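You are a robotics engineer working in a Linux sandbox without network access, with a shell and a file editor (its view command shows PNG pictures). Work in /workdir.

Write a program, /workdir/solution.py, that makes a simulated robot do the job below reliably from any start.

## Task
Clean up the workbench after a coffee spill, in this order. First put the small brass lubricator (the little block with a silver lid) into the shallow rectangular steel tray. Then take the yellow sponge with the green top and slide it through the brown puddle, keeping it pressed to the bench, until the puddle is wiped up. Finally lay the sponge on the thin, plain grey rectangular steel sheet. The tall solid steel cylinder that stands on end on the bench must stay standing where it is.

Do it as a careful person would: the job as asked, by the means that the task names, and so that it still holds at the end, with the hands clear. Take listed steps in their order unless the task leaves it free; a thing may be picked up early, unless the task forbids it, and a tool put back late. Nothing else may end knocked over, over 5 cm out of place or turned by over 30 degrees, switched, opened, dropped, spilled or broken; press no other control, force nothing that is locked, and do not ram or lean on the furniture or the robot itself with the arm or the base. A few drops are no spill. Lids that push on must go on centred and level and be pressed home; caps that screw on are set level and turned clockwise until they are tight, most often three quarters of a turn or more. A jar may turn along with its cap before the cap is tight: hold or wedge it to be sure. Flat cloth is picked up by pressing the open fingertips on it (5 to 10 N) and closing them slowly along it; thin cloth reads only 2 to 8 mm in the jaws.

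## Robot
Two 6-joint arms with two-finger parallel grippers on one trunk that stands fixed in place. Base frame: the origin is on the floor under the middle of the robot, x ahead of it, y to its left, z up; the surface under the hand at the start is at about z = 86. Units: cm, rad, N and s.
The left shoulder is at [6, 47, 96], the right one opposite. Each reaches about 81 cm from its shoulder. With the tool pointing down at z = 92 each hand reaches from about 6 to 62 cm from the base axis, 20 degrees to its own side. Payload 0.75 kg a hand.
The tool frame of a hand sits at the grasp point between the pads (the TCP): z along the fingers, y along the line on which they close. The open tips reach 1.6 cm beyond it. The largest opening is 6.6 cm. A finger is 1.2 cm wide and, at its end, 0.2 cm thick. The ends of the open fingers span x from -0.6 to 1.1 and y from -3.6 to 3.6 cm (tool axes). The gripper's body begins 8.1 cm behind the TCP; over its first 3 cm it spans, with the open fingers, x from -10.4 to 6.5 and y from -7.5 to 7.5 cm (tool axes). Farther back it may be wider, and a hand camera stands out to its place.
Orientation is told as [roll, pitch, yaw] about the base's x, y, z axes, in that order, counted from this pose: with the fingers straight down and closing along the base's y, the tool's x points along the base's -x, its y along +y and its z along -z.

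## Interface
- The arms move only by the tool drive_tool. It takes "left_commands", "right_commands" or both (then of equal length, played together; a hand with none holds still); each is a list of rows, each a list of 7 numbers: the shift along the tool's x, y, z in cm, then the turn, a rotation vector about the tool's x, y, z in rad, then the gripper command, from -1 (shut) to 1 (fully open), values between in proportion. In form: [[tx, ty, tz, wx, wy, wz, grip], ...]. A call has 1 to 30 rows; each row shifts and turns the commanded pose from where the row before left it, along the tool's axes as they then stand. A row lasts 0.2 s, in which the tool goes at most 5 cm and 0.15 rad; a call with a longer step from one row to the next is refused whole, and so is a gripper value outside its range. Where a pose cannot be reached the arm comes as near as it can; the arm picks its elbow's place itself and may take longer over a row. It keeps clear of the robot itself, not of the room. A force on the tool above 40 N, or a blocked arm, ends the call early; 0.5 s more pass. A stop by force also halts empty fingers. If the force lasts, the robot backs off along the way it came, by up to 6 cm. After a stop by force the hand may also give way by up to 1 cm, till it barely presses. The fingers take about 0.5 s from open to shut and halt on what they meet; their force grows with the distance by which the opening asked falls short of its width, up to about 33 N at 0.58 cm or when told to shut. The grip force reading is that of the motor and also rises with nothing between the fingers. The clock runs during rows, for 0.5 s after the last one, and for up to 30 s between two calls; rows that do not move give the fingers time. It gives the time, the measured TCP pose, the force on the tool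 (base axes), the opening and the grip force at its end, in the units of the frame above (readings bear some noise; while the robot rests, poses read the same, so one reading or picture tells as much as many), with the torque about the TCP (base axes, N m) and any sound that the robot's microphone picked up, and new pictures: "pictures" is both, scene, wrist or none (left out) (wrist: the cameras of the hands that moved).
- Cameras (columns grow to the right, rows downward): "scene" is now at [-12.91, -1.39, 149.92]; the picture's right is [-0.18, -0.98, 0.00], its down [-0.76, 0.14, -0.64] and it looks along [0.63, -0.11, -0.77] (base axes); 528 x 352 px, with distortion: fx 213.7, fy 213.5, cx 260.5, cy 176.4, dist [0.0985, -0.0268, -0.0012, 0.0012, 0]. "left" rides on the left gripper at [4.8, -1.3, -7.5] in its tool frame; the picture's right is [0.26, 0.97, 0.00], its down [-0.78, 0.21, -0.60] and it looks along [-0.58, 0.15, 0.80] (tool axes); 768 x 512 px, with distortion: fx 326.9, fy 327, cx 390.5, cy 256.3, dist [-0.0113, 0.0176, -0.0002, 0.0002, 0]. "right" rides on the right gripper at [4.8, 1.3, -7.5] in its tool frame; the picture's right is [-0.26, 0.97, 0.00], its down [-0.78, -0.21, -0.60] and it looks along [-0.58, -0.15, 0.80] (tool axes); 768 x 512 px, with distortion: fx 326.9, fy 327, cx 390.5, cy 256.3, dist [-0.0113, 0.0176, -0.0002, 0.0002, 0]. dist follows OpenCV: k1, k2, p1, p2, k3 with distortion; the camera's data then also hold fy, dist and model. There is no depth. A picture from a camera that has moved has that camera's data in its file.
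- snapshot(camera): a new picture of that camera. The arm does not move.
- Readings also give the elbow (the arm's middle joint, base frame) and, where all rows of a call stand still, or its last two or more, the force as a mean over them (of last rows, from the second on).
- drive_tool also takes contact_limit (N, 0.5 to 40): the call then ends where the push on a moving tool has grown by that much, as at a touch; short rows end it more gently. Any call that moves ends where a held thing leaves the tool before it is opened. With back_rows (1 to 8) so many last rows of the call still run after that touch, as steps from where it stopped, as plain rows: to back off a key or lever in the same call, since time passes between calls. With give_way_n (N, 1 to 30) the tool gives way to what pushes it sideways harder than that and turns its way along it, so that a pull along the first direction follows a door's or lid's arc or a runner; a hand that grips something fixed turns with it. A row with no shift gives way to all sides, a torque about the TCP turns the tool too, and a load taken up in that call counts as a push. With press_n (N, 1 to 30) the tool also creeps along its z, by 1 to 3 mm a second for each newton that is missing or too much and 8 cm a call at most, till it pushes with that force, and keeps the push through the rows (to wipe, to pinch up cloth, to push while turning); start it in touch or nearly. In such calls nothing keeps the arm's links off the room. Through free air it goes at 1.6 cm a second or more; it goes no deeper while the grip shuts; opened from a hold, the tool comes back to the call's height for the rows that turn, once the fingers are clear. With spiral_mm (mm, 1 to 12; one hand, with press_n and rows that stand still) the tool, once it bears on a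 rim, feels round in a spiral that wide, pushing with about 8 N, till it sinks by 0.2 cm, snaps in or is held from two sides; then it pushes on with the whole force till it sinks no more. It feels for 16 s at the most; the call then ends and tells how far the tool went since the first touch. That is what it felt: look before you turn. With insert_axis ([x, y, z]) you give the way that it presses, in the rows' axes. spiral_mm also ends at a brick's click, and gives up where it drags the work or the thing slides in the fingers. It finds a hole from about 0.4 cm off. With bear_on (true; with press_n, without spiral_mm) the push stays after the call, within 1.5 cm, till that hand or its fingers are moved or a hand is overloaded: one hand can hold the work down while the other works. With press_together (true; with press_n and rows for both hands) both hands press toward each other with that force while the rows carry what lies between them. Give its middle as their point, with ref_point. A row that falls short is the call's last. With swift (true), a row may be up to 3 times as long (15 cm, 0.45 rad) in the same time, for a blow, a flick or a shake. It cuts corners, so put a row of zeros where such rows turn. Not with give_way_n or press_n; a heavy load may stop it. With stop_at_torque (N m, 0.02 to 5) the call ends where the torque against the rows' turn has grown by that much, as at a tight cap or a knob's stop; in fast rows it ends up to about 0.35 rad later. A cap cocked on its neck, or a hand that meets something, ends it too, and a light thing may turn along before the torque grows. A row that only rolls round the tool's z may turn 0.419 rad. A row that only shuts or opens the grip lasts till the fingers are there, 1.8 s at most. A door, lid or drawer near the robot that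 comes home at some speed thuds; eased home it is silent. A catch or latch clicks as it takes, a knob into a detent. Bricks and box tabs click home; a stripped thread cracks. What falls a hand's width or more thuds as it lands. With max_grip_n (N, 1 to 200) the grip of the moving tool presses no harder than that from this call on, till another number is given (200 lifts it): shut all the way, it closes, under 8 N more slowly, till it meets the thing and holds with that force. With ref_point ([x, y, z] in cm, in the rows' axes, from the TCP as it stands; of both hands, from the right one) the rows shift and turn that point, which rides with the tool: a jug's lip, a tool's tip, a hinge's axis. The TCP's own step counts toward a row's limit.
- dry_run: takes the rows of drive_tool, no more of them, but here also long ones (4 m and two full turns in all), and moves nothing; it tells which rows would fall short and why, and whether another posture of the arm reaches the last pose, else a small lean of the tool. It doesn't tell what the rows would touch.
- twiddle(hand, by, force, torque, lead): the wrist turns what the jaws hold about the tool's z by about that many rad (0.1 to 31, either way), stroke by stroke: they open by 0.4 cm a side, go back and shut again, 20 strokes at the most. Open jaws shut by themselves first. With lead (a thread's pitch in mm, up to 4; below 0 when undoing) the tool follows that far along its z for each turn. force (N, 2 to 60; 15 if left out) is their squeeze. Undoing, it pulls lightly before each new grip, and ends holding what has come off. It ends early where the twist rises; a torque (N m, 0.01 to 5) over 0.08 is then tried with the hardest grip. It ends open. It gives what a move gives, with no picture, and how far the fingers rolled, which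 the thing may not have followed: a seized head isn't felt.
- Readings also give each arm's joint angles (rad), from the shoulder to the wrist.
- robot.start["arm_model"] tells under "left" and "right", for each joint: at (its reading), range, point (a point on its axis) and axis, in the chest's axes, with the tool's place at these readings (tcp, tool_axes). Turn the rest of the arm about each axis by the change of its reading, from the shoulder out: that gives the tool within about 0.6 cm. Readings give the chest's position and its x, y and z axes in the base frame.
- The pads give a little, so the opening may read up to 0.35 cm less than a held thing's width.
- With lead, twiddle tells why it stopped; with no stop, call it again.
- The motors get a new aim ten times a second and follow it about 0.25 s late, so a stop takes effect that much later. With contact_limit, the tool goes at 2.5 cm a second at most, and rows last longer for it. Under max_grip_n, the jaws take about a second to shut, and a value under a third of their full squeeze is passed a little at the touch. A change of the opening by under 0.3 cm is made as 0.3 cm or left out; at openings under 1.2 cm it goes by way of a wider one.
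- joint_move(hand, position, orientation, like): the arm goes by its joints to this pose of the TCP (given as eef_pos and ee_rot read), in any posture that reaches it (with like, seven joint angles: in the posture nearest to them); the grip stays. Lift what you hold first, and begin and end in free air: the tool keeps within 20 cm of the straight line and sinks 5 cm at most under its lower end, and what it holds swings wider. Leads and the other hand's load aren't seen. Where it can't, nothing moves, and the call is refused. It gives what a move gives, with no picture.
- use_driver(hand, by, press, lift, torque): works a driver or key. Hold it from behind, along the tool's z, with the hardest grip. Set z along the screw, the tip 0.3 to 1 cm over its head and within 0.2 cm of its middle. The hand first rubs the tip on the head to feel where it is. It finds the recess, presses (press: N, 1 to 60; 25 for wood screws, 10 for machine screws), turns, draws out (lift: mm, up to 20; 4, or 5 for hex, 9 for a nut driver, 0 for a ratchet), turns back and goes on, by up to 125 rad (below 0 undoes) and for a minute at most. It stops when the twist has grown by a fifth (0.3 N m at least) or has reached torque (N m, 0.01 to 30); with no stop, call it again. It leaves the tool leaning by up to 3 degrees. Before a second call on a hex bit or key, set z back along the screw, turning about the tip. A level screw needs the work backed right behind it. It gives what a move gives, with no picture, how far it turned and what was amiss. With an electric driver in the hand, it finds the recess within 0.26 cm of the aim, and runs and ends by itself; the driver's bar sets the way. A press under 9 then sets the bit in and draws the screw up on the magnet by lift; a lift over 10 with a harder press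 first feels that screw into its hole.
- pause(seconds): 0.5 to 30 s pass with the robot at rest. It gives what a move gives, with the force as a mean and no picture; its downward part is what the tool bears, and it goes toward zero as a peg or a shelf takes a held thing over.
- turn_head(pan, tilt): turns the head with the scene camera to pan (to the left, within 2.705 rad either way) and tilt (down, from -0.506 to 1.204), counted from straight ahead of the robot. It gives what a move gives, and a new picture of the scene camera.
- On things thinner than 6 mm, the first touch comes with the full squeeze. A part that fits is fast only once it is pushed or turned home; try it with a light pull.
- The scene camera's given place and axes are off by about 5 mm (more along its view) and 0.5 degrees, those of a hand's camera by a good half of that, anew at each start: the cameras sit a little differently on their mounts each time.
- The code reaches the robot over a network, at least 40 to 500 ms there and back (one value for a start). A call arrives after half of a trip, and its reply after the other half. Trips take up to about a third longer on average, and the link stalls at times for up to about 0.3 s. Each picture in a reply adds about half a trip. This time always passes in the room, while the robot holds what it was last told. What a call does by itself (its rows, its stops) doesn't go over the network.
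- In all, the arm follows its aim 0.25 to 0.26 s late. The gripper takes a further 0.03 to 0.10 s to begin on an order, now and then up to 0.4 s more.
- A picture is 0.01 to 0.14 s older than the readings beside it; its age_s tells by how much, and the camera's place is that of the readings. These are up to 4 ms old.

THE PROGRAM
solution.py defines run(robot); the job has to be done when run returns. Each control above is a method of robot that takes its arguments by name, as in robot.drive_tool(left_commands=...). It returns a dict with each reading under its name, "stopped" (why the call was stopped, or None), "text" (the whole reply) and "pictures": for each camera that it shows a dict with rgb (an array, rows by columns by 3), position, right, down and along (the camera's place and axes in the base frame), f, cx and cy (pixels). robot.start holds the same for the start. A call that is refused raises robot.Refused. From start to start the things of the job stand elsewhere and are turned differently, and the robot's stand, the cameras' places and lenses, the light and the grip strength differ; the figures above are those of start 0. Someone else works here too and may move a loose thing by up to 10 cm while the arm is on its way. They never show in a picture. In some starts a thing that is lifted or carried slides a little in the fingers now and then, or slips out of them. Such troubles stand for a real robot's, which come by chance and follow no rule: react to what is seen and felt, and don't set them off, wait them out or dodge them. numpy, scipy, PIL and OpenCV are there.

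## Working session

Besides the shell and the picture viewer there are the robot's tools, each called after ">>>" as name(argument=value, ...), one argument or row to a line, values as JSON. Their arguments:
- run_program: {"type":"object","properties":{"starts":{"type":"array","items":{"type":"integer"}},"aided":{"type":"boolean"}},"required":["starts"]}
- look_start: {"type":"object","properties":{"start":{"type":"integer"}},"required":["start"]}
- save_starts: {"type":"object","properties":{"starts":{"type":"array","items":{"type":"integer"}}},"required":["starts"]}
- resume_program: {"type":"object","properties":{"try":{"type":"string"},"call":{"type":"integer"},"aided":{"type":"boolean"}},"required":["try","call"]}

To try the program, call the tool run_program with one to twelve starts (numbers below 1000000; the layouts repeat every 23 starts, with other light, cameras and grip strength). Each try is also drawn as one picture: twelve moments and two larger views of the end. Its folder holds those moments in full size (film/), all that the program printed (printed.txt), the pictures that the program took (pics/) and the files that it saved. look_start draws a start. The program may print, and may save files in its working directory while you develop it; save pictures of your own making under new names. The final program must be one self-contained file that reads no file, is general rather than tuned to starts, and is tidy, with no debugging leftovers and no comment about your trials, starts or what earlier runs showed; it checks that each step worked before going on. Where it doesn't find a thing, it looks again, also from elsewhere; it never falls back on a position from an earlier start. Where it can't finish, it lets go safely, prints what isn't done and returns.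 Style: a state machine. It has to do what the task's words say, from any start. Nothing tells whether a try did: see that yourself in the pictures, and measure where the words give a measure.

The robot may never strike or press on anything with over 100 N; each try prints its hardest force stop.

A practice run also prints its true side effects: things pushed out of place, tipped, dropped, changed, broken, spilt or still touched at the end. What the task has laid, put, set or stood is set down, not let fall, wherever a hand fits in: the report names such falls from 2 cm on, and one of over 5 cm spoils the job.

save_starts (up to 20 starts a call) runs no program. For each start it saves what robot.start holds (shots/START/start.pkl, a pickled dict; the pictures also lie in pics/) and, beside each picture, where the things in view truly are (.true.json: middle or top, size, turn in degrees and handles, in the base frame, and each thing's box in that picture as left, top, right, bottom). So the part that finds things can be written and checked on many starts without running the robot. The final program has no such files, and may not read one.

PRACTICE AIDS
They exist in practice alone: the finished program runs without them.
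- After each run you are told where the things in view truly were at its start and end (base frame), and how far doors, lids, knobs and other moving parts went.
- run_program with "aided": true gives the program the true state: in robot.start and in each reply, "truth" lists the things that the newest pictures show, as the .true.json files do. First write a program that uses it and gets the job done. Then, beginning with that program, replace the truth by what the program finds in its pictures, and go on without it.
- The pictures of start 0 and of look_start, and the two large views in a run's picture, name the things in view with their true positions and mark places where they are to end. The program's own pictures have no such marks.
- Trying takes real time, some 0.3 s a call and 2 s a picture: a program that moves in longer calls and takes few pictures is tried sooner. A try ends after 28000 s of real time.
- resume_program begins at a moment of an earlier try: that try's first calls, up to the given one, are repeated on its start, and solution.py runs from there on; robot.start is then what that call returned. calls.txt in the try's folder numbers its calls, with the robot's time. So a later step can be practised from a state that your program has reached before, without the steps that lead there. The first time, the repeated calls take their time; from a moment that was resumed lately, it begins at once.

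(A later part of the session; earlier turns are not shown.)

View /workdir/v/m1.png

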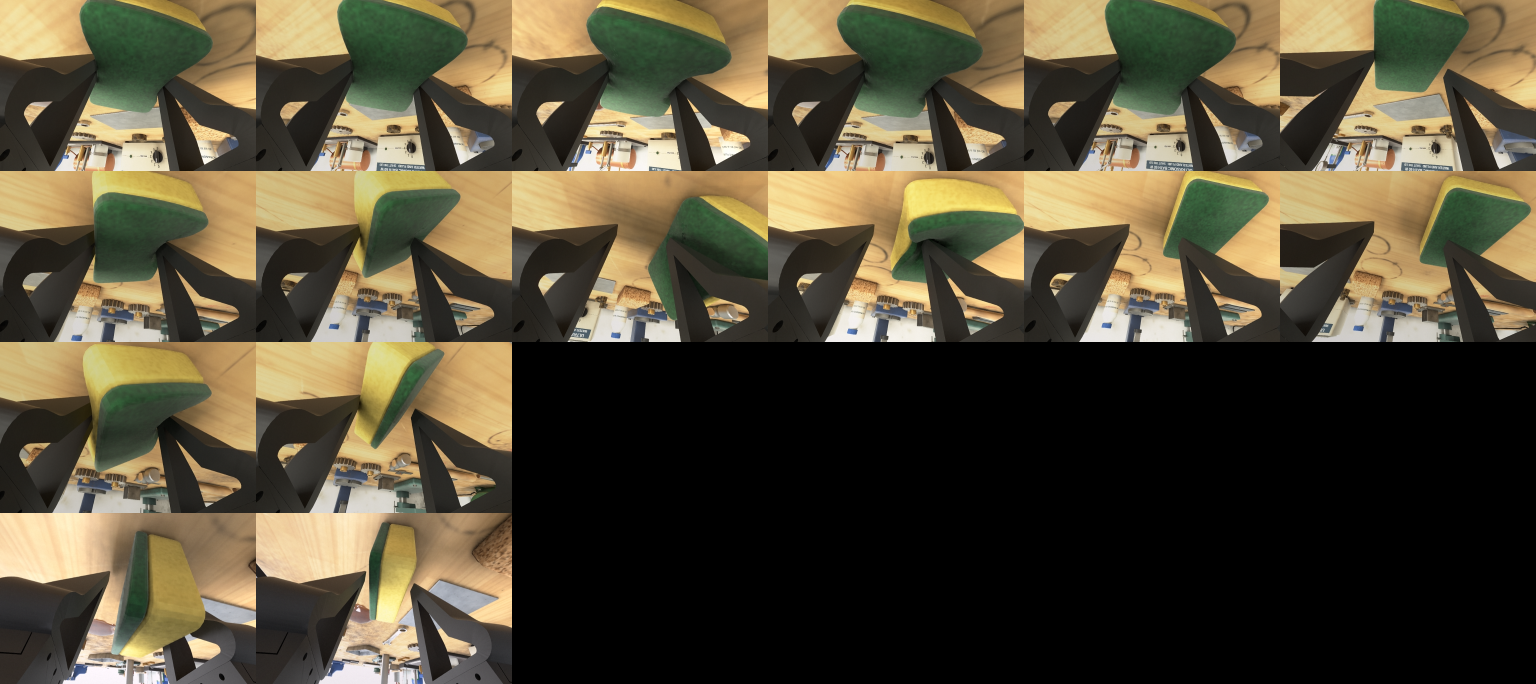

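```bash
cd /workdir && ls && wc -l src/* && cat build.sh && cat src/a_head.py src/d_arm.py
```

```text
build.sh
data.py
dev.py
e1.py
e2.py
e3.py
e4.py
e_grab.py
e_rel.py
e_sp.py
hv.pkl
lg.py
lib0.py
load.py
mont.py
pics
reg.py
runs
shots
solution.py
src
start0
t1.py
t10.py
t11.py
t12.py
t13.py
t14.py
t15.py
t16.py
t17.py
t18.py
t19.py
t2.py
t20.py
t21.py
t22.py
t23.py
t24.py
t25.py
t26.py
t27.py
t28.py
t29.py
t3.py
t4.py
t5.py
t6.py
t7.py
t8.py
t9.py
tab.py
v
x_hand.py
z_dev.py
   68 src/a_head.py
  198 src/b_view.py
  258 src/c_find.py
  239 src/d_arm.py
  102 src/e_plan.py
  287 src/f_job.py
 1152 total
#!/bin/bash
cd /workdir; cat src/*.py $@ > solution.py; python -c "import ast;ast.parse(open('solution.py').read())" && wc -l solution.py
"""Clean up a coffee spill: lubricator into the tray, wipe the puddle, sponge onto the sheet."""
import collections
import functools
import itertools

import cv2
import numpy as np
from scipy.optimize import least_squares
from scipy.spatial import cKDTree
from scipy.spatial.transform import Rotation

BENCH = 86.0
UP = np.array([0.0, 0.0, 1.0])
TOOL_DOWN = np.diag([-1.0, 1.0, -1.0])


def spin(rotvec):
    return cv2.Rodrigues(np.asarray(rotvec, float))[0]


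def rotvec(matrix):
    return Rotation.from_matrix(matrix).as_rotvec()


def flat(angle):
    return np.array([np.cos(angle), np.sin(angle), 0.0])


def bearing(vector):
    return float(np.arctan2(vector[1], vector[0]))


def wrap(angle, period=2 * np.pi):
    return (angle + period / 2) % period - period / 2


def at(point, z):
    return np.array([point[0], point[1], z], float)


def apart(a, b):
    return float(np.hypot(a[0] - b[0], a[1] - b[1]))


def bench_grid(low, high, step, z=BENCH):
    x, y = np.meshgrid(np.arange(low[0], high[0], step), np.arange(low[1], high[1], step), indexing="ij")
    return np.stack([x, y, np.full(x.shape, float(z))], -1)


def lookup(image, pixels):
    """Bilinear samples of an image at an array of pixels of any shape."""
    uv = np.asarray(pixels, np.float32).reshape(-1, 2)
    count = len(uv)
    uv = np.concatenate([uv, np.zeros((-count % 1024, 2), np.float32)]).reshape(-1, 1024, 2)
    values = cv2.remap(image, uv, None, cv2.INTER_LINEAR)
    return values.reshape((-1,) + image.shape[2:])[:count].reshape(np.shape(pixels)[:-1] + image.shape[2:])


def climb(score, start, steps, levels, span=3):
    """Grid search that halves its steps at each level; score(rows of parameters, scale of the steps)."""
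    offsets = np.array(list(itertools.product(range(-span, span + 1), repeat=len(start))), float)
    best, top = np.array(start, float), 0.0
    for level in range(levels):
        tried = best + offsets * steps * 0.5 ** level
        scores = score(tried, 0.5 ** level)
        best, top = tried[scores.argmax()], float(scores.max())
    return best, top


# ---------------------------------------------------------------- arms
# A pose is (x, y, z, heading, lean, side) of the point between the fingertips: the fingers point down and close
# across the heading, then swing forward by lean and to the left by side.

TIP = np.array([0.4, 0.0, 1.6])
UPPER_ARM, FOREARM, WRIST_TO_TIP = 30.6, 30.0, np.array([0.4, 0.0, 21.6])
JAWS = 6.6
RISKY = 10.0


def pose_at(point, heading, lean=0.0, side=0.0):
    return np.array([*point, heading, lean, side], float)


def axes_of(poses):
    angles = np.asarray(poses)[..., [3, 5, 4]] * [1, 1, -1]
    turns = Rotation.from_euler("ZXY", angles.reshape(-1, 3)).as_matrix()
    return (turns @ TOOL_DOWN).reshape(angles.shape[:-1] + (3, 3))


def backed_off(poses, rise):
    """The same poses, drawn back along the fingers until they are this much higher."""
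    fingers = axes_of(poses)[..., 2]
    return poses + np.concatenate([fingers * rise / fingers[..., 2:], 0 * fingers], -1)


def line(start, end, step):
    """Poses from start (left out) to end, no more than step apart and within a row's turn."""
    gap = end - start
    count = max(1, int(np.ceil(max(np.linalg.norm(gap[:3]) / step, np.abs(gap[3:]).sum() / 0.12))))
    return start + gap * np.arange(1, count + 1)[:, None] / count


def gripper_hull():
    rim = [(x, y) for x in np.linspace(-10.4, 6.5, 7) for y in np.linspace(-7.5, 7.5, 7) if abs(y) > 7 or abs(x + 2) > 8]
    body = [(x, y, z) for x, y in rim for z in (-8.1, -13)] + [(6.5, 0, -6.5)]
    fingers = [(x, y * way, z) for x, y, z in ((0.4, 3.6, 1.6), (2, 5, -2), (-1.5, 5, -2), (0, 6, -5)) for way in (-1, 1)]
    return np.array(body + fingers) - TIP


HULL = gripper_hull()


class Room:
    """What the arms have to keep clear of. Until the cylinder is found, it may stand anywhere."""

    def __init__(self, billet=None, machinery=np.zeros(TABLE.shape[:2])):
        self.billet, self.machinery = billet, room_map(machinery)

    def billet_gap(self, points):
        above = points[..., 2] - BILLET_TOP
        if self.billet is None:
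            return above + 2
        across = np.linalg.norm(points[..., :2] - self.billet.centre[:2], axis=-1) - BILLET_RADIUS
        return np.hypot(np.maximum(across, 0), np.maximum(above, 0)) + np.minimum(np.maximum(across, above), 0)

    def risk(self, shoulder, poses):
        """Zero for an easy pose, above RISKY for one that is out of reach or comes too close to something."""
        poses = np.asarray(poses).reshape(-1, 6)
        axes = axes_of(poses)
        wrist = poses[:, :3] - axes @ WRIST_TO_TIP
        span = wrist - shoulder
        length = np.linalg.norm(span, axis=1, keepdims=True)
        outward = span / length
        upward = UP - outward * outward[:, 2:]
        upward /= np.linalg.norm(upward, axis=1, keepdims=True)
        along = np.minimum((length ** 2 + UPPER_ARM ** 2 - FOREARM ** 2) / (2 * length), UPPER_ARM)
        elbow = shoulder + along * outward + np.sqrt(UPPER_ARM ** 2 - along ** 2) * upward
        forearm = (wrist - elbow) / np.linalg.norm(wrist - elbow, axis=1, keepdims=True)
        bend = np.arccos(np.clip((forearm * axes[..., 2]).sum(1), -1, 1))
        roll = np.abs(poses[:, 3] - np.arctan2(span[:, 1], span[:, 0]))
        links = np.stack([elbow + share * (wrist - elbow) for share in np.linspace(0, 1, 11)]
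                         + [wrist + reach * axes[..., 2] for reach in (3, 6)], 1)
        hull = poses[:, None, :3] + HULL @ axes.transpose(0, 2, 1)
        gap = np.minimum(self.billet_gap(hull).min(1), self.billet_gap(links).min(1) - 3.5)
        crowding = np.clip(np.minimum(2.5 - room_at(self.machinery, hull), BENCH + 13 - hull[..., 2]), 0, 4)
        lowest = hull[:, HULL[:, 2] < -8, 2].min(1)

        def ramp(value, easy, limit):
            return RISKY * np.maximum((value - easy) / (limit - easy), 0) ** 2

        return (ramp(length[:, 0], 56.5, 60.0) + ramp(length[:, 0], 24, 17) + ramp(bend, 1.95, 2.2) + ramp(bend, 0.5, 0.2)
                + ramp(roll, 1.3, 2.6) + ramp(gap, 6, 1) + ramp(lowest, BENCH + 4.5, BENCH + 3) + 2 * crowding.mean(1))


class Setback(Exception):
    """A move ended early, or a step did not come out as planned."""


class Hand:
    """One arm. Its readings are corrected by `error`, which every look at the bench renews."""

    def __init__(self, robot, name):
        self.robot, self.name, self.reply = robot, name, robot.start
        self.shoulder = np.array([6.0, 47.0 if name == "left" else -47.0, 96.0])
        self.error, self.opening = np.zeros(6), JAWS
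        self.views, self.ties = [], []
        self.aim = tip, axes = self.reading()
        view = View(self.reply["pictures"][name], tip)
        self.mount = camera_mount([view], axes.T @ (view.position - tip) + TIP, axes.T @ view.axes) - TIP

    def reading(self):
        axes = Rotation.from_euler("xyz", self.reply[self.name + "_ee_rot"]).as_matrix() @ TOOL_DOWN
        return self.reply[self.name + "_eef_pos"] + axes @ TIP, axes

    @property
    def width(self):
        return self.reply[self.name + "_gripper_width"]

    def radial(self, point):
        return bearing(np.asarray(point)[:3] - self.shoulder)

    def pose(self):
        tip, axes = self.reading()
        heading, side, lean = Rotation.from_matrix(spin(self.error[3:]) @ axes @ TOOL_DOWN).as_euler("ZXY")
        return pose_at(tip + self.error[:3], self.radial(tip) + wrap(heading - self.radial(tip)), -lean, side)

    def drive(self, aims, rest=0, **options):
        """Send the arm through these (tip, axes), given as its own readings would tell them."""
        grip, rows = 2 * self.opening / JAWS - 1, []
        for tip, axes in aims:
            now = self.aim[1]
            shift, turn = tip - axes @ TIP - (self.aim[0] - now @ TIP), rotvec(now.T @ axes)
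            count = max(1, int(np.ceil(max(np.linalg.norm(shift) / 4.8, np.linalg.norm(turn) / 0.145))))
            for _ in range(count):
                rows.append([*(now.T @ shift / count).tolist(), *(turn / count).tolist(), grip])
                now = now @ spin(turn / count)
            self.aim = tip, axes
        rows += [[0.0] * 6 + [grip]] * rest
        for first in range(0, len(rows), 30):
            self.reply = self.robot.drive_tool(**{self.name + "_commands": rows[first:first + 30]}, pictures="none",
                                               **options)
            trouble = self.reply["stopped"] or ("out of reach" if "out of reach" in self.reply["text"] else None)
            if trouble:
                self.aim = self.reading()
                raise Setback(f"the {self.name} arm stopped: {trouble}")

    def follow(self, poses):
        self.drive([(pose[:3] - self.error[:3], spin(-self.error[3:]) @ axes_of(pose)) for pose in poses])

    def nudge(self, shift, turn=(0, 0, 0)):
        self.drive([(self.aim[0] + shift, spin(turn) @ self.aim[1])])

    def grip(self, opening, force=200):
        self.opening = opening
        self.drive([], rest=7, max_grip_n=force)

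    def route(self, room, goal, cruise, step):
        """The safest of some ways to a pose, each at least as high as cruise; low ones are preferred."""
        start, ways = self.pose(), []
        across = np.r_[np.cross(UP, flat(bearing(goal - start))), 0, 0, 0]
        for extra, detour in itertools.product((0, 3, 7, 13, 20), (0, 5, -5, 10, -10, 16, -16)):
            first, last = (backed_off(end, max(0, cruise + extra - end[2])) for end in (start, goal))
            stops = [start, first, (first + last) / 2 + detour * across, last, goal]
            legs = [line(a, b, step) for a, b in zip(stops, stops[1:]) if np.abs(a - b).max() > 0.05]
            path = np.concatenate(legs + [goal[None]])
            ways.append((room.risk(self.shoulder, path).max() + 0.4 * extra + 0.05 * abs(detour), path))
        path = min(ways, key=lambda way: way[0])[1]
        if room.risk(self.shoulder, path).max() > 1.5 * max(RISKY, room.risk(self.shoulder, start)[0]):
            raise Setback(f"the {self.name} arm has no safe way there")
        return path

    def travel(self, room, goal, cruise):
        self.follow(self.route(room, goal, cruise, 3.5))

    def settle(self, goal, tolerance=(0.3, 0.15, 0.3)):
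        """Nudge the hand to within tolerance (along the heading, across it, in height) of a pose."""
        for _ in range(6):
            now = self.pose()
            miss, turn = goal[:3] - now[:3], rotvec(axes_of(goal) @ axes_of(now).T)
            if (np.abs(miss @ spin([0, 0, goal[3]])) < tolerance).all() and np.linalg.norm(turn) < 0.03:
                return
            self.nudge(np.clip(miss, -1, 1), np.clip(0.7 * turn, -0.05, 0.05))

    def step_along(self, track, rise):
        """One step up or down the line of the fingers through this pose; tells how far the hand really went."""
        now = self.pose()
        miss = backed_off(track, now[2] + rise - track[2])[:3] - now[:3]
        self.nudge(at(np.clip(0.7 * miss, -0.5, 0.5), rise))
        return abs(self.pose()[2] - now[2])

    def lower(self, goal, last=0.0, push=14.0):
        """Come down to a pose, over the last stretch in short steps.

        Returns False where the upward force grows by push in that stretch, or the hand stalls, before it is there."""
        stalled, friction = 0.0, 4.0
        while (left := self.pose()[2] - goal[2]) > 0.2:
            drop = float(np.clip(left - last, 0.3, 0.8))
            sunk = self.step_along(goal, -drop)
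            force = self.reply[self.name + "_wrist_force"][2]
            stalled = max(0.0, stalled + drop - 2 * sunk)
            if left - sunk > last - 0.3 and sunk > 0.6 * drop:
                friction = max(friction, min(force, 9.0))
            if force - friction > (push if left - sunk < last else 14) or stalled > 3.5:
                return False
        return True

    def rise(self, height, step=1.3):
        """Draw the hand back along its fingers until it is this high."""
        track = self.pose()
        for _ in range(int(14 / step)):
            left = height - self.pose()[2]
            if left < 0.4:
                return
            self.step_along(track, float(np.clip(left, 0.5, step)))

    def glide(self, path):
        """Follow a path a few poses at a time and hold its height, which the soft joints would not do by themselves."""
        offset = min(self.aim[0][2] - self.reading()[0][2], 0.3)
        for first in range(0, len(path), 3):
            stretch = path[first:first + 3]
            self.follow(stretch + [0, 0, offset, 0, 0, 0])
            offset = np.clip(offset + 0.7 * (stretch[-1, 2] - self.pose()[2]), -2.5, 2.5)

    def glance(self):
        tip, axes = self.reading()
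        view = View(self.robot.snapshot(camera=self.name)["pictures"][self.name], tip, tip + axes @ self.mount)
        view.correct(self.error)
        return view

    def look(self, scene, afresh=False):
        """Take a picture and find the hand's true pose by matching the bench in it with earlier pictures."""
        view = self.glance()
        if afresh or not self.views:
            self.views, self.ties = [], []
            view.correct(np.zeros(6))
            turn_to_match(Ties(scene, view, 0.35, 0.2 * view.height + 1, 10))
        for reach, softness in ((1.5, 3), (0.7, 1.5)):
            ties = [Ties(scene, view, 0.3, max(reach, 1.2))]
            ties += [Ties(old, view, max(old.height, view.height) / 180, reach) for old in self.views[-2:]]
            adjust([view], ties, softness)
        if sum(tie.agreeing() for tie in ties) >= 10:
            self.views.append(view)
            self.ties += ties
            adjust(self.views, self.ties, 1.5)
            self.error = view.error.copy()
        view.correct(self.error)
        return view
```

```bash
cd /workdir && cat src/e_plan.py src/f_job.py
```

```text
# ---------------------------------------------------------------- choosing poses

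CARRY = 4.0
LEANS = (0.0, 0.15, 0.3, 0.42, 0.55)
BLOCK_GRIP, SPONGE_GRIP = 1.0, 1.6


def pose_grid(points, headings, leans, sides=(0.0,)):
    return np.array([pose_at(*choice) for choice in itertools.product(points, headings, leans, sides)])


def effort(room, hand, poses, rise=CARRY):
    """How awkward it is to come down to each of these poses."""
    risk = np.maximum(room.risk(hand.shoulder, poses), room.risk(hand.shoulder, backed_off(poses, rise)))
    return risk + 0.2 * (poses[:, 3] - hand.radial(poses[:, :3].mean(0))) ** 2 + poses[:, 4] ** 2 + 25 * poses[:, 5] ** 2


def easiest(poses, costs):
    if costs.min() > 1.5 * RISKY:
        raise Setback("the place is out of safe reach")
    return poses[costs.argmin()]


def matched(takes, take_costs, puts, put_costs):
    """The easiest way to take a thing, given that it has to be put down with the same lean."""
    return easiest(takes, take_costs + [put_costs[np.isclose(puts[:, 4], lean)].min() for lean in takes[:, 4]])


def viewpoint(room, hand, point, height):
    """A pose from which the hand's camera has this point well in front of the fingers."""
    poses = pose_grid([at(point, BENCH + height + extra) for extra in (0, 3)],
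                      hand.radial(point) + np.array([0, -0.5, 0.5]), (0.0, 0.2, 0.4, 0.6))
    poses[:, :3] -= [flat(pose[3]) * (pose[2] - BENCH) * (0.2 + 0.8 * pose[4]) for pose in poses]
    return easiest(poses, effort(room, hand, poses, 0) + 0.2 * (poses[:, 2] - BENCH - height))


def block_takes(room, hand, block, things):
    """Grips on the lubricator, across its flat sides rather than over its nipple, and with room for the fingers."""
    radial = hand.radial(block.centre)
    headings = radial + wrap(block.yaw + np.arange(4) * np.pi / 2 - radial)
    poses = pose_grid([block.centre], headings, LEANS, (0, -0.12, 0.12, -0.25, 0.25))
    poses = backed_off(poses, BLOCK_GRIP - 1.7) + [0, 0, 0.2, 0, 0, 0]
    fingers = poses[:, None, :3] + axes_of(poses)[:, None, :, 1] * np.array([[-2.6], [2.6]])
    cramped = np.clip(0.5 - room_at(things, fingers).min(1), 0, 1.5)
    return poses, effort(room, hand, poses) + 4 * np.sin(poses[:, 3] - block.yaw) ** 2 + 2 * cramped


def block_puts(room, hand, tray, leans):
    spots = lay_out(tray, patch_of((-3.5, 3.5), (-1, 1), TRAY_FLOOR + BLOCK_GRIP, 1))
    poses = pose_grid(spots, hand.radial(tray.centre) + np.arange(-1.6, 1.7, 0.2), leans, (0, -0.15, 0.15))
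    return poses, effort(room, hand, poses) + 0.05 * (tray.local(poses[:, :3]) ** 2 @ [1, 4])


def sponge_takes(room, hand, sponge):
    radial = hand.radial(sponge.centre)
    headings = radial + wrap(sponge.yaw + np.array([0, np.pi]) - radial)
    poses = pose_grid([at(sponge.centre, BENCH + SPONGE_GRIP)], headings, LEANS[2:])
    return poses, effort(room, hand, poses)


def sponge_outline(grow=0.0):
    grid = np.array([(x, y, 0) for x in np.linspace(-1, 1, 9) for y in np.linspace(-1, 1, 7) if max(abs(x), abs(y)) == 1])
    return grid * [*(SPONGE.half + grow), 0]


def sponge_puts(room, hand, sheet, leans):
    spots = lay_out(sheet, patch_of((-3, 3), (-1.5, 1.5), SHEET.high + SPONGE_GRIP, 0.75))
    poses = pose_grid(spots, hand.radial(sheet.centre) + np.arange(-1.6, 1.65, 0.1), leans)
    overhang = sheet.outside(lay_out(poses[:, [0, 1, 3]], sponge_outline()), SHEET.half).max(1)
    return poses, (effort(room, hand, poses) + 0.7 * np.maximum(overhang + 2.2, 0) ** 2
                   + 0.05 * (sheet.local(poses[:, :3]) ** 2).sum(1))


def plan_wipe(room, hand, wet, things, lean, margin):
    """Sideways strokes that start beside the wet points, cover them all and keep the margin from other things."""
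    middle, plans = at((wet.min(0) + wet.max(0)) / 2, BENCH + SPONGE_GRIP), []
    cells = patch_of((-13, 13), (-13, 13), 0, 0.5)
    for heading, way in itertools.product(hand.radial(middle) + np.arange(-1.5, 1.55, 0.15), (1, -1)):
        frame = spin([0, 0, heading])
        spots = ((wet - middle) @ frame)[:, :2]
        footprint = np.concatenate([sponge_outline(), sponge_outline(-1.6)]) @ frame.T
        free = cells[room_at(things, (middle + cells @ frame.T)[:, None] + footprint).min(1) > margin]
        if not len(free):
            continue
        (near, right), (far, left) = spots.min(0), spots.max(0)
        spread = max(1.0, (far - near) / 2 - 2.2)
        stroke = np.arange(right - 4, left + 4.5, 1.0)
        wished = np.array([((near + far) / 2 + lane * spread, across, 0) for lane, order in ((0, way), (1, -way), (-1, way))
                           for across in stroke[::order]])
        stops = free[np.linalg.norm(wished[:, None] - free, axis=-1).argmin(1)]
        depth = (SPONGE.half - np.abs(spots[:, None] - np.unique(stops, axis=0)[:, :2])).min(-1)
        missed = np.maximum(1 - np.clip(depth, 0, 1.5).sum(1) / 6, 0)
        stops = pose_grid(middle + stops @ frame.T, [heading], [lean])
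        path = np.concatenate([stops[:1]] + [line(a, b, 1.2) for a, b in zip(stops, stops[1:]) if (a != b).any()])
        scrape = max(0.0, margin - room_at(things, path[:, None, :3] + footprint).min())
        landed_on = (Found(path[0, :3], heading, 0).outside(wet, SPONGE.half) < 0).mean()
        cost = 30 * missed.mean() + 3 * missed.max() + 2 * landed_on + 3 * scrape + effort(room, hand, path, 0).max()
        plans.append((cost, path))
    if not plans:
        raise Setback("there is no room to wipe")
    return min(plans, key=lambda plan: plan[0])[1]


# ---------------------------------------------------------------- the job

class Job:
    """The state machine. Each state is a method that does one step, checks it and returns the next state."""

    MOST_STATES, MOST_SETBACKS, MOST_ROUNDS = 90, 10, 5
    HEAD_POSES = ((0.0, 0.85), (0.3, 0.75), (-0.3, 0.75), (0.0, 1.05))

    def __init__(self, robot):
        self.robot = robot
        self.hands = [Hand(robot, "left"), Hand(robot, "right")]
        self.hand, self.room = self.hands[0], Room()
        self.scene = self.things = None
        self.tray = self.sheet = self.billet = self.sponge = self.block = self.puddle = self.wet = None
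        self.taken_at = None
        self.rounds = self.retries = 0
        self.block_in_tray = self.wiped = self.sponge_on_sheet = False

    def run(self):
        state, setbacks = self.survey, 0
        for _ in range(self.MOST_STATES):
            try:
                state = state()
            except (Setback, self.robot.Refused) as reason:
                print(f"{state.__name__}: {reason}")
                setbacks += 1
                state = self.after_setback(state) if setbacks <= self.MOST_SETBACKS else None
            if state is None:
                break
        self.finish()

    def after_setback(self, state):
        """With the thing still in the hand, try the step again and then put the thing back; else start afresh."""
        if not self.holding() or state in (self.put_back, self.let_go):
            return self.let_go
        self.retries += 1
        return state if self.retries <= 2 else self.put_back

    def finish(self):
        for step in (self.let_go, self.park):
            try:
                step()
            except (Setback, self.robot.Refused) as reason:
                print(f"{step.__name__}: {reason}")
        for done, text in ((self.block_in_tray, "the lubricator is not in the tray"),
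                           (self.wiped, "the puddle is not wiped up"),
                           (self.sponge_on_sheet, "the sponge is not on the sheet")):
            if not done:
                print("Not done:", text)

    # ------------------------------------------------------------ helpers

    def holding(self):
        return self.taken_at is not None and self.hand.width > 1.5

    def nearest_hand(self, *points):
        return min(self.hands, key=lambda hand: max(apart(hand.shoulder, point) for point in points))

    def park(self):
        for hand in self.hands:
            rest = pose_at([32, hand.shoulder[1], BENCH + 25.5], 0)
            if np.linalg.norm(hand.pose()[:3] - rest[:3]) > 3:
                hand.travel(self.room, rest, BENCH + 8)

    def head_view(self, pan, tilt):
        return View(self.robot.turn_head(pan=pan, tilt=tilt)["pictures"]["scene"])

    def look_at(self, point, height):
        self.hand.travel(self.room, viewpoint(self.room, self.hand, point, height), BENCH + 8)
        return self.hand.look(self.scene, afresh=True)

    def overviews(self):
        """The head's picture of the bench; then, for as long as more are asked for, others from head and hands."""
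        yield self.scene
        for pan, tilt in self.HEAD_POSES[1:]:
            yield self.head_view(pan, tilt)
        for x, y in itertools.product((38, 52), (25, 5, -25)):
            self.hand = self.nearest_hand((x, y))
            self.hand.travel(self.room, pose_at([x - 16, y, BENCH + 22], self.hand.radial((x, y, 0)), 0.5), BENCH + 20)
            yield self.hand.look(self.scene, afresh=True)
            self.park()

    def tray_holds_block(self, view):
        self.block_in_tray = brass_in_tray(view, track_slab(view, TRAY, self.tray) or self.tray)
        return self.block_in_tray

    def sight_block(self):
        """Look at the lubricator again; tells how far it is from where it was thought to be."""
        last, found = self.block, find_block(self.hand.look(self.scene), self.block.centre, 12)
        if not found:
            raise Setback("the lubricator is gone")
        self.block = found
        return pose_at(found.centre - last.centre, wrap(found.yaw - last.yaw, np.pi / 2))

    def sight_sponge(self, view):
        """The same for the sponge, whose known height also tells the hand's own."""
        last, found = self.sponge, track_slab(view, SPONGE, self.sponge)
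        if not found:
            raise Setback("the sponge is gone")
        self.hand.error[2] += np.clip(SPONGE.high - found.centre[2], -1.2, 1.2)
        self.sponge = Found(at(found.centre, SPONGE.high), found.yaw, found.score)
        return pose_at(at(found.centre - last.centre, 0), wrap(found.yaw - last.yaw, np.pi))

    def grasp(self, goal, force, least, most):
        if not self.hand.lower(goal):
            raise Setback("the fingers met something")
        self.hand.grip(0, force)
        if not least < self.hand.width < most:
            raise Setback("the fingers missed")
        self.taken_at, self.retries = self.hand.pose(), 0

    def on_floor(self, poses, floor):
        """These poses at the height at which the held thing rests on this floor."""
        poses = np.array(poses)
        poses[..., 2] = floor + self.taken_at[2] - BENCH
        return poses

    def carry(self, goal):
        """Carry the held thing low over the bench to above this pose."""
        hover = backed_off(goal, self.taken_at[2] + CARRY - goal[2])
        self.hand.rise(hover[2])
        self.hand.glide(self.hand.route(self.room, hover, hover[2] - 0.5, 2.0))
        self.hand.settle(hover)
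        if not self.holding():
            raise Setback("the hand is empty")

    def release(self, opening):
        """Open the fingers and draw them off slowly, so that they take nothing along."""
        self.taken_at = None
        self.hand.grip(min(opening, JAWS))
        self.hand.rise(BENCH + 4.2, 0.55)
        self.hand.rise(BENCH + 6)
        self.hand.opening = JAWS

    # ------------------------------------------------------------ states

    def survey(self):
        """With both arms out of the way, find everything and see what is left to do."""
        self.park()
        scene = self.scene = self.head_view(*self.HEAD_POSES[0])
        self.tray = self.tray and moved_slab(scene, TRAY, self.tray)
        self.sheet = self.sheet and moved_slab(scene, SHEET, self.sheet)
        self.sponge = None
        for view in self.overviews():
            if not (self.tray and self.sheet):
                tray, sheet = find_steel(view)
                self.tray, self.sheet = self.tray or tray, self.sheet or sheet
            self.billet = self.billet or find_billet(view)
            self.sponge = self.sponge or next(iter(find_slabs(view, SPONGE)), None)
            if self.puddle is None:
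                self.puddle = self.wet = find_puddle(view)
            if self.tray and self.sheet and self.billet and self.sponge and self.puddle is not None:
                break
        else:
            print("Not everything that the job needs is in sight.")
            return None
        self.park()
        odd, dark = clutter(scene)
        self.room = Room(self.billet, dark & (self.tray.outside(TABLE, TRAY.half) > 2.5) & (TABLE[..., 0] > 35))
        off_sponge = np.minimum(*(self.sponge.outside(scene.drop(TABLE, z), SPONGE.half) for z in (BENCH, SPONGE.high)))
        self.things = odd & (off_sponge > 1.2) & ~within(TABLE, self.puddle, 1.2)
        return self.review if self.block_in_tray else self.seek_block

    def review(self):
        self.sponge_on_sheet = self.sheet.outside(lay_out(self.sponge, sponge_outline(-0.5)), SHEET.half).max() < 1
        if self.sponge_on_sheet:
            self.wet = remains(self.scene, self.puddle)
            self.wiped = self.wet is None
        finished = self.sponge_on_sheet and (self.wiped or self.rounds >= self.MOST_ROUNDS)
        return None if finished else self.seek_sponge

    def seek_block(self):
        """Look closely at each likely place of the lubricator, and then over the whole bench."""
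        places = [thing.centre for thing in block_candidates(self.scene, 3)] + [self.tray.centre]
        places += [np.array([x, y, BENCH]) for y in (-15, 5, -35) for x in (33, 50)]
        self.hand = self.nearest_hand(self.tray.centre)
        for place in places:
            try:
                view = self.look_at(place, 17)
            except Setback as reason:
                print(reason)
                continue
            self.block = find_block(view, place, 14)
            if self.block:
                return self.take_block
            if place is self.tray.centre and self.tray_holds_block(view):
                return self.survey
        raise Setback("the lubricator is nowhere to be seen")

    def take_block(self):
        hand, room = self.hand, self.room
        puts = block_puts(room, hand, self.tray, LEANS)
        for rise in (8, 3.2):
            things = room_map(self.things & ~within(TABLE, self.block.centre + [1, 0, 0], 3.2))
            goal = matched(*block_takes(room, hand, self.block, things), *puts)
            hand.opening = 4.8 + 1.2 * abs(np.sin(goal[3] - self.block.yaw))
            hand.travel(room, backed_off(goal, rise), BENCH + 4.2)
            hand.settle(backed_off(goal, rise))
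            change = self.sight_block()
            if np.hypot(*change[:2]) > 1.5:
                return self.take_block
        hand.settle(backed_off(goal + change, 3.2))
        self.grasp(goal + change, 200, 1.7, 4.2)
        return self.put_block

    def put_block(self):
        hand = self.hand
        goal = self.on_floor(easiest(*block_puts(self.room, hand, self.tray, self.taken_at[4:5])), TRAY_FLOOR)
        self.carry(goal)
        last = self.tray
        self.tray = track_slab(hand.glance(), TRAY, last) or moved_slab(self.head_view(*self.HEAD_POSES[0]), TRAY, last)
        if self.tray.outside(goal[:3], TRAY.half) > -3.3:
            return self.put_block
        hand.lower(backed_off(goal, -0.8), last=1.7, push=4)
        self.release(hand.width + 1.6)
        hand.travel(self.room, viewpoint(self.room, hand, self.tray.centre, 12), BENCH + 8)
        self.tray_holds_block(hand.glance())
        return self.survey

    def seek_sponge(self):
        self.hand = self.nearest_hand(self.sponge.centre, self.puddle.mean(0), self.sheet.centre)
        self.sponge_on_sheet = False
        self.sight_sponge(self.look_at(self.sponge.centre, 17))
        return self.take_sponge

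    def take_sponge(self):
        hand, room = self.hand, self.room
        puts = sponge_puts(room, hand, self.sheet, LEANS[2:])
        for rise in (9, 2.7):
            goal = matched(*sponge_takes(room, hand, self.sponge), *puts)
            hand.travel(room, backed_off(goal, rise), BENCH + 4.3)
            hand.settle(backed_off(goal, rise))
            change = self.sight_sponge(hand.look(self.scene))
            if np.hypot(*change[:2]) > 1.5:
                return self.take_sponge
        hand.settle(backed_off(goal + change, 2.7), (0.3, 0.05, 0.5))
        self.grasp(goal + change, 9, 2, 6.1)
        return self.lay_sponge if self.wiped else self.wipe

    def wipe(self):
        """Set the sponge down beside what is wet, press it on the bench and slide it to and fro."""
        hand = self.hand
        margin, depth = 0.8 - 0.5 * self.rounds, min(0.9 + 0.15 * self.rounds, self.taken_at[2] - BENCH - 0.3)
        path = self.on_floor(plan_wipe(self.room, hand, self.wet, room_map(self.things), self.taken_at[4], margin), BENCH)
        self.carry(path[0])
        hand.lower(backed_off(path[0], -depth), last=depth + 0.7, push=6 + self.rounds)
        path[:, 2] = hand.pose()[2]
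        hand.glide(path[1:])
        self.rounds += 1
        return self.check_wipe

    def sheet_pose(self):
        return self.on_floor(easiest(*sponge_puts(self.room, self.hand, self.sheet, self.taken_at[4:5])), SHEET.high)

    def check_wipe(self):
        self.carry(self.sheet_pose())
        view = self.head_view(*self.HEAD_POSES[0])
        self.sheet = moved_slab(view, SHEET, self.sheet)
        self.wet = remains(view, self.puddle)
        self.wiped = self.wet is None
        return self.lay_sponge if self.wiped or self.rounds >= self.MOST_ROUNDS else self.wipe

    def lay_sponge(self):
        goal = self.sheet_pose()
        self.carry(goal)
        self.hand.lower(goal, last=1.2, push=5)
        self.release(JAWS)
        return self.survey

    def put_back(self):
        """Bring the held thing back over the place where it was taken."""
        self.carry(self.taken_at)
        return self.let_go

    def let_go(self):
        """Set down whatever is still held, open the fingers and draw back."""
        if self.holding():
            now = self.hand.pose()
            self.hand.lower(backed_off(now, self.taken_at[2] - now[2]), last=3.0, push=7)
        self.release(JAWS)
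        return self.survey


def run(robot):
    Job(robot).run()
```

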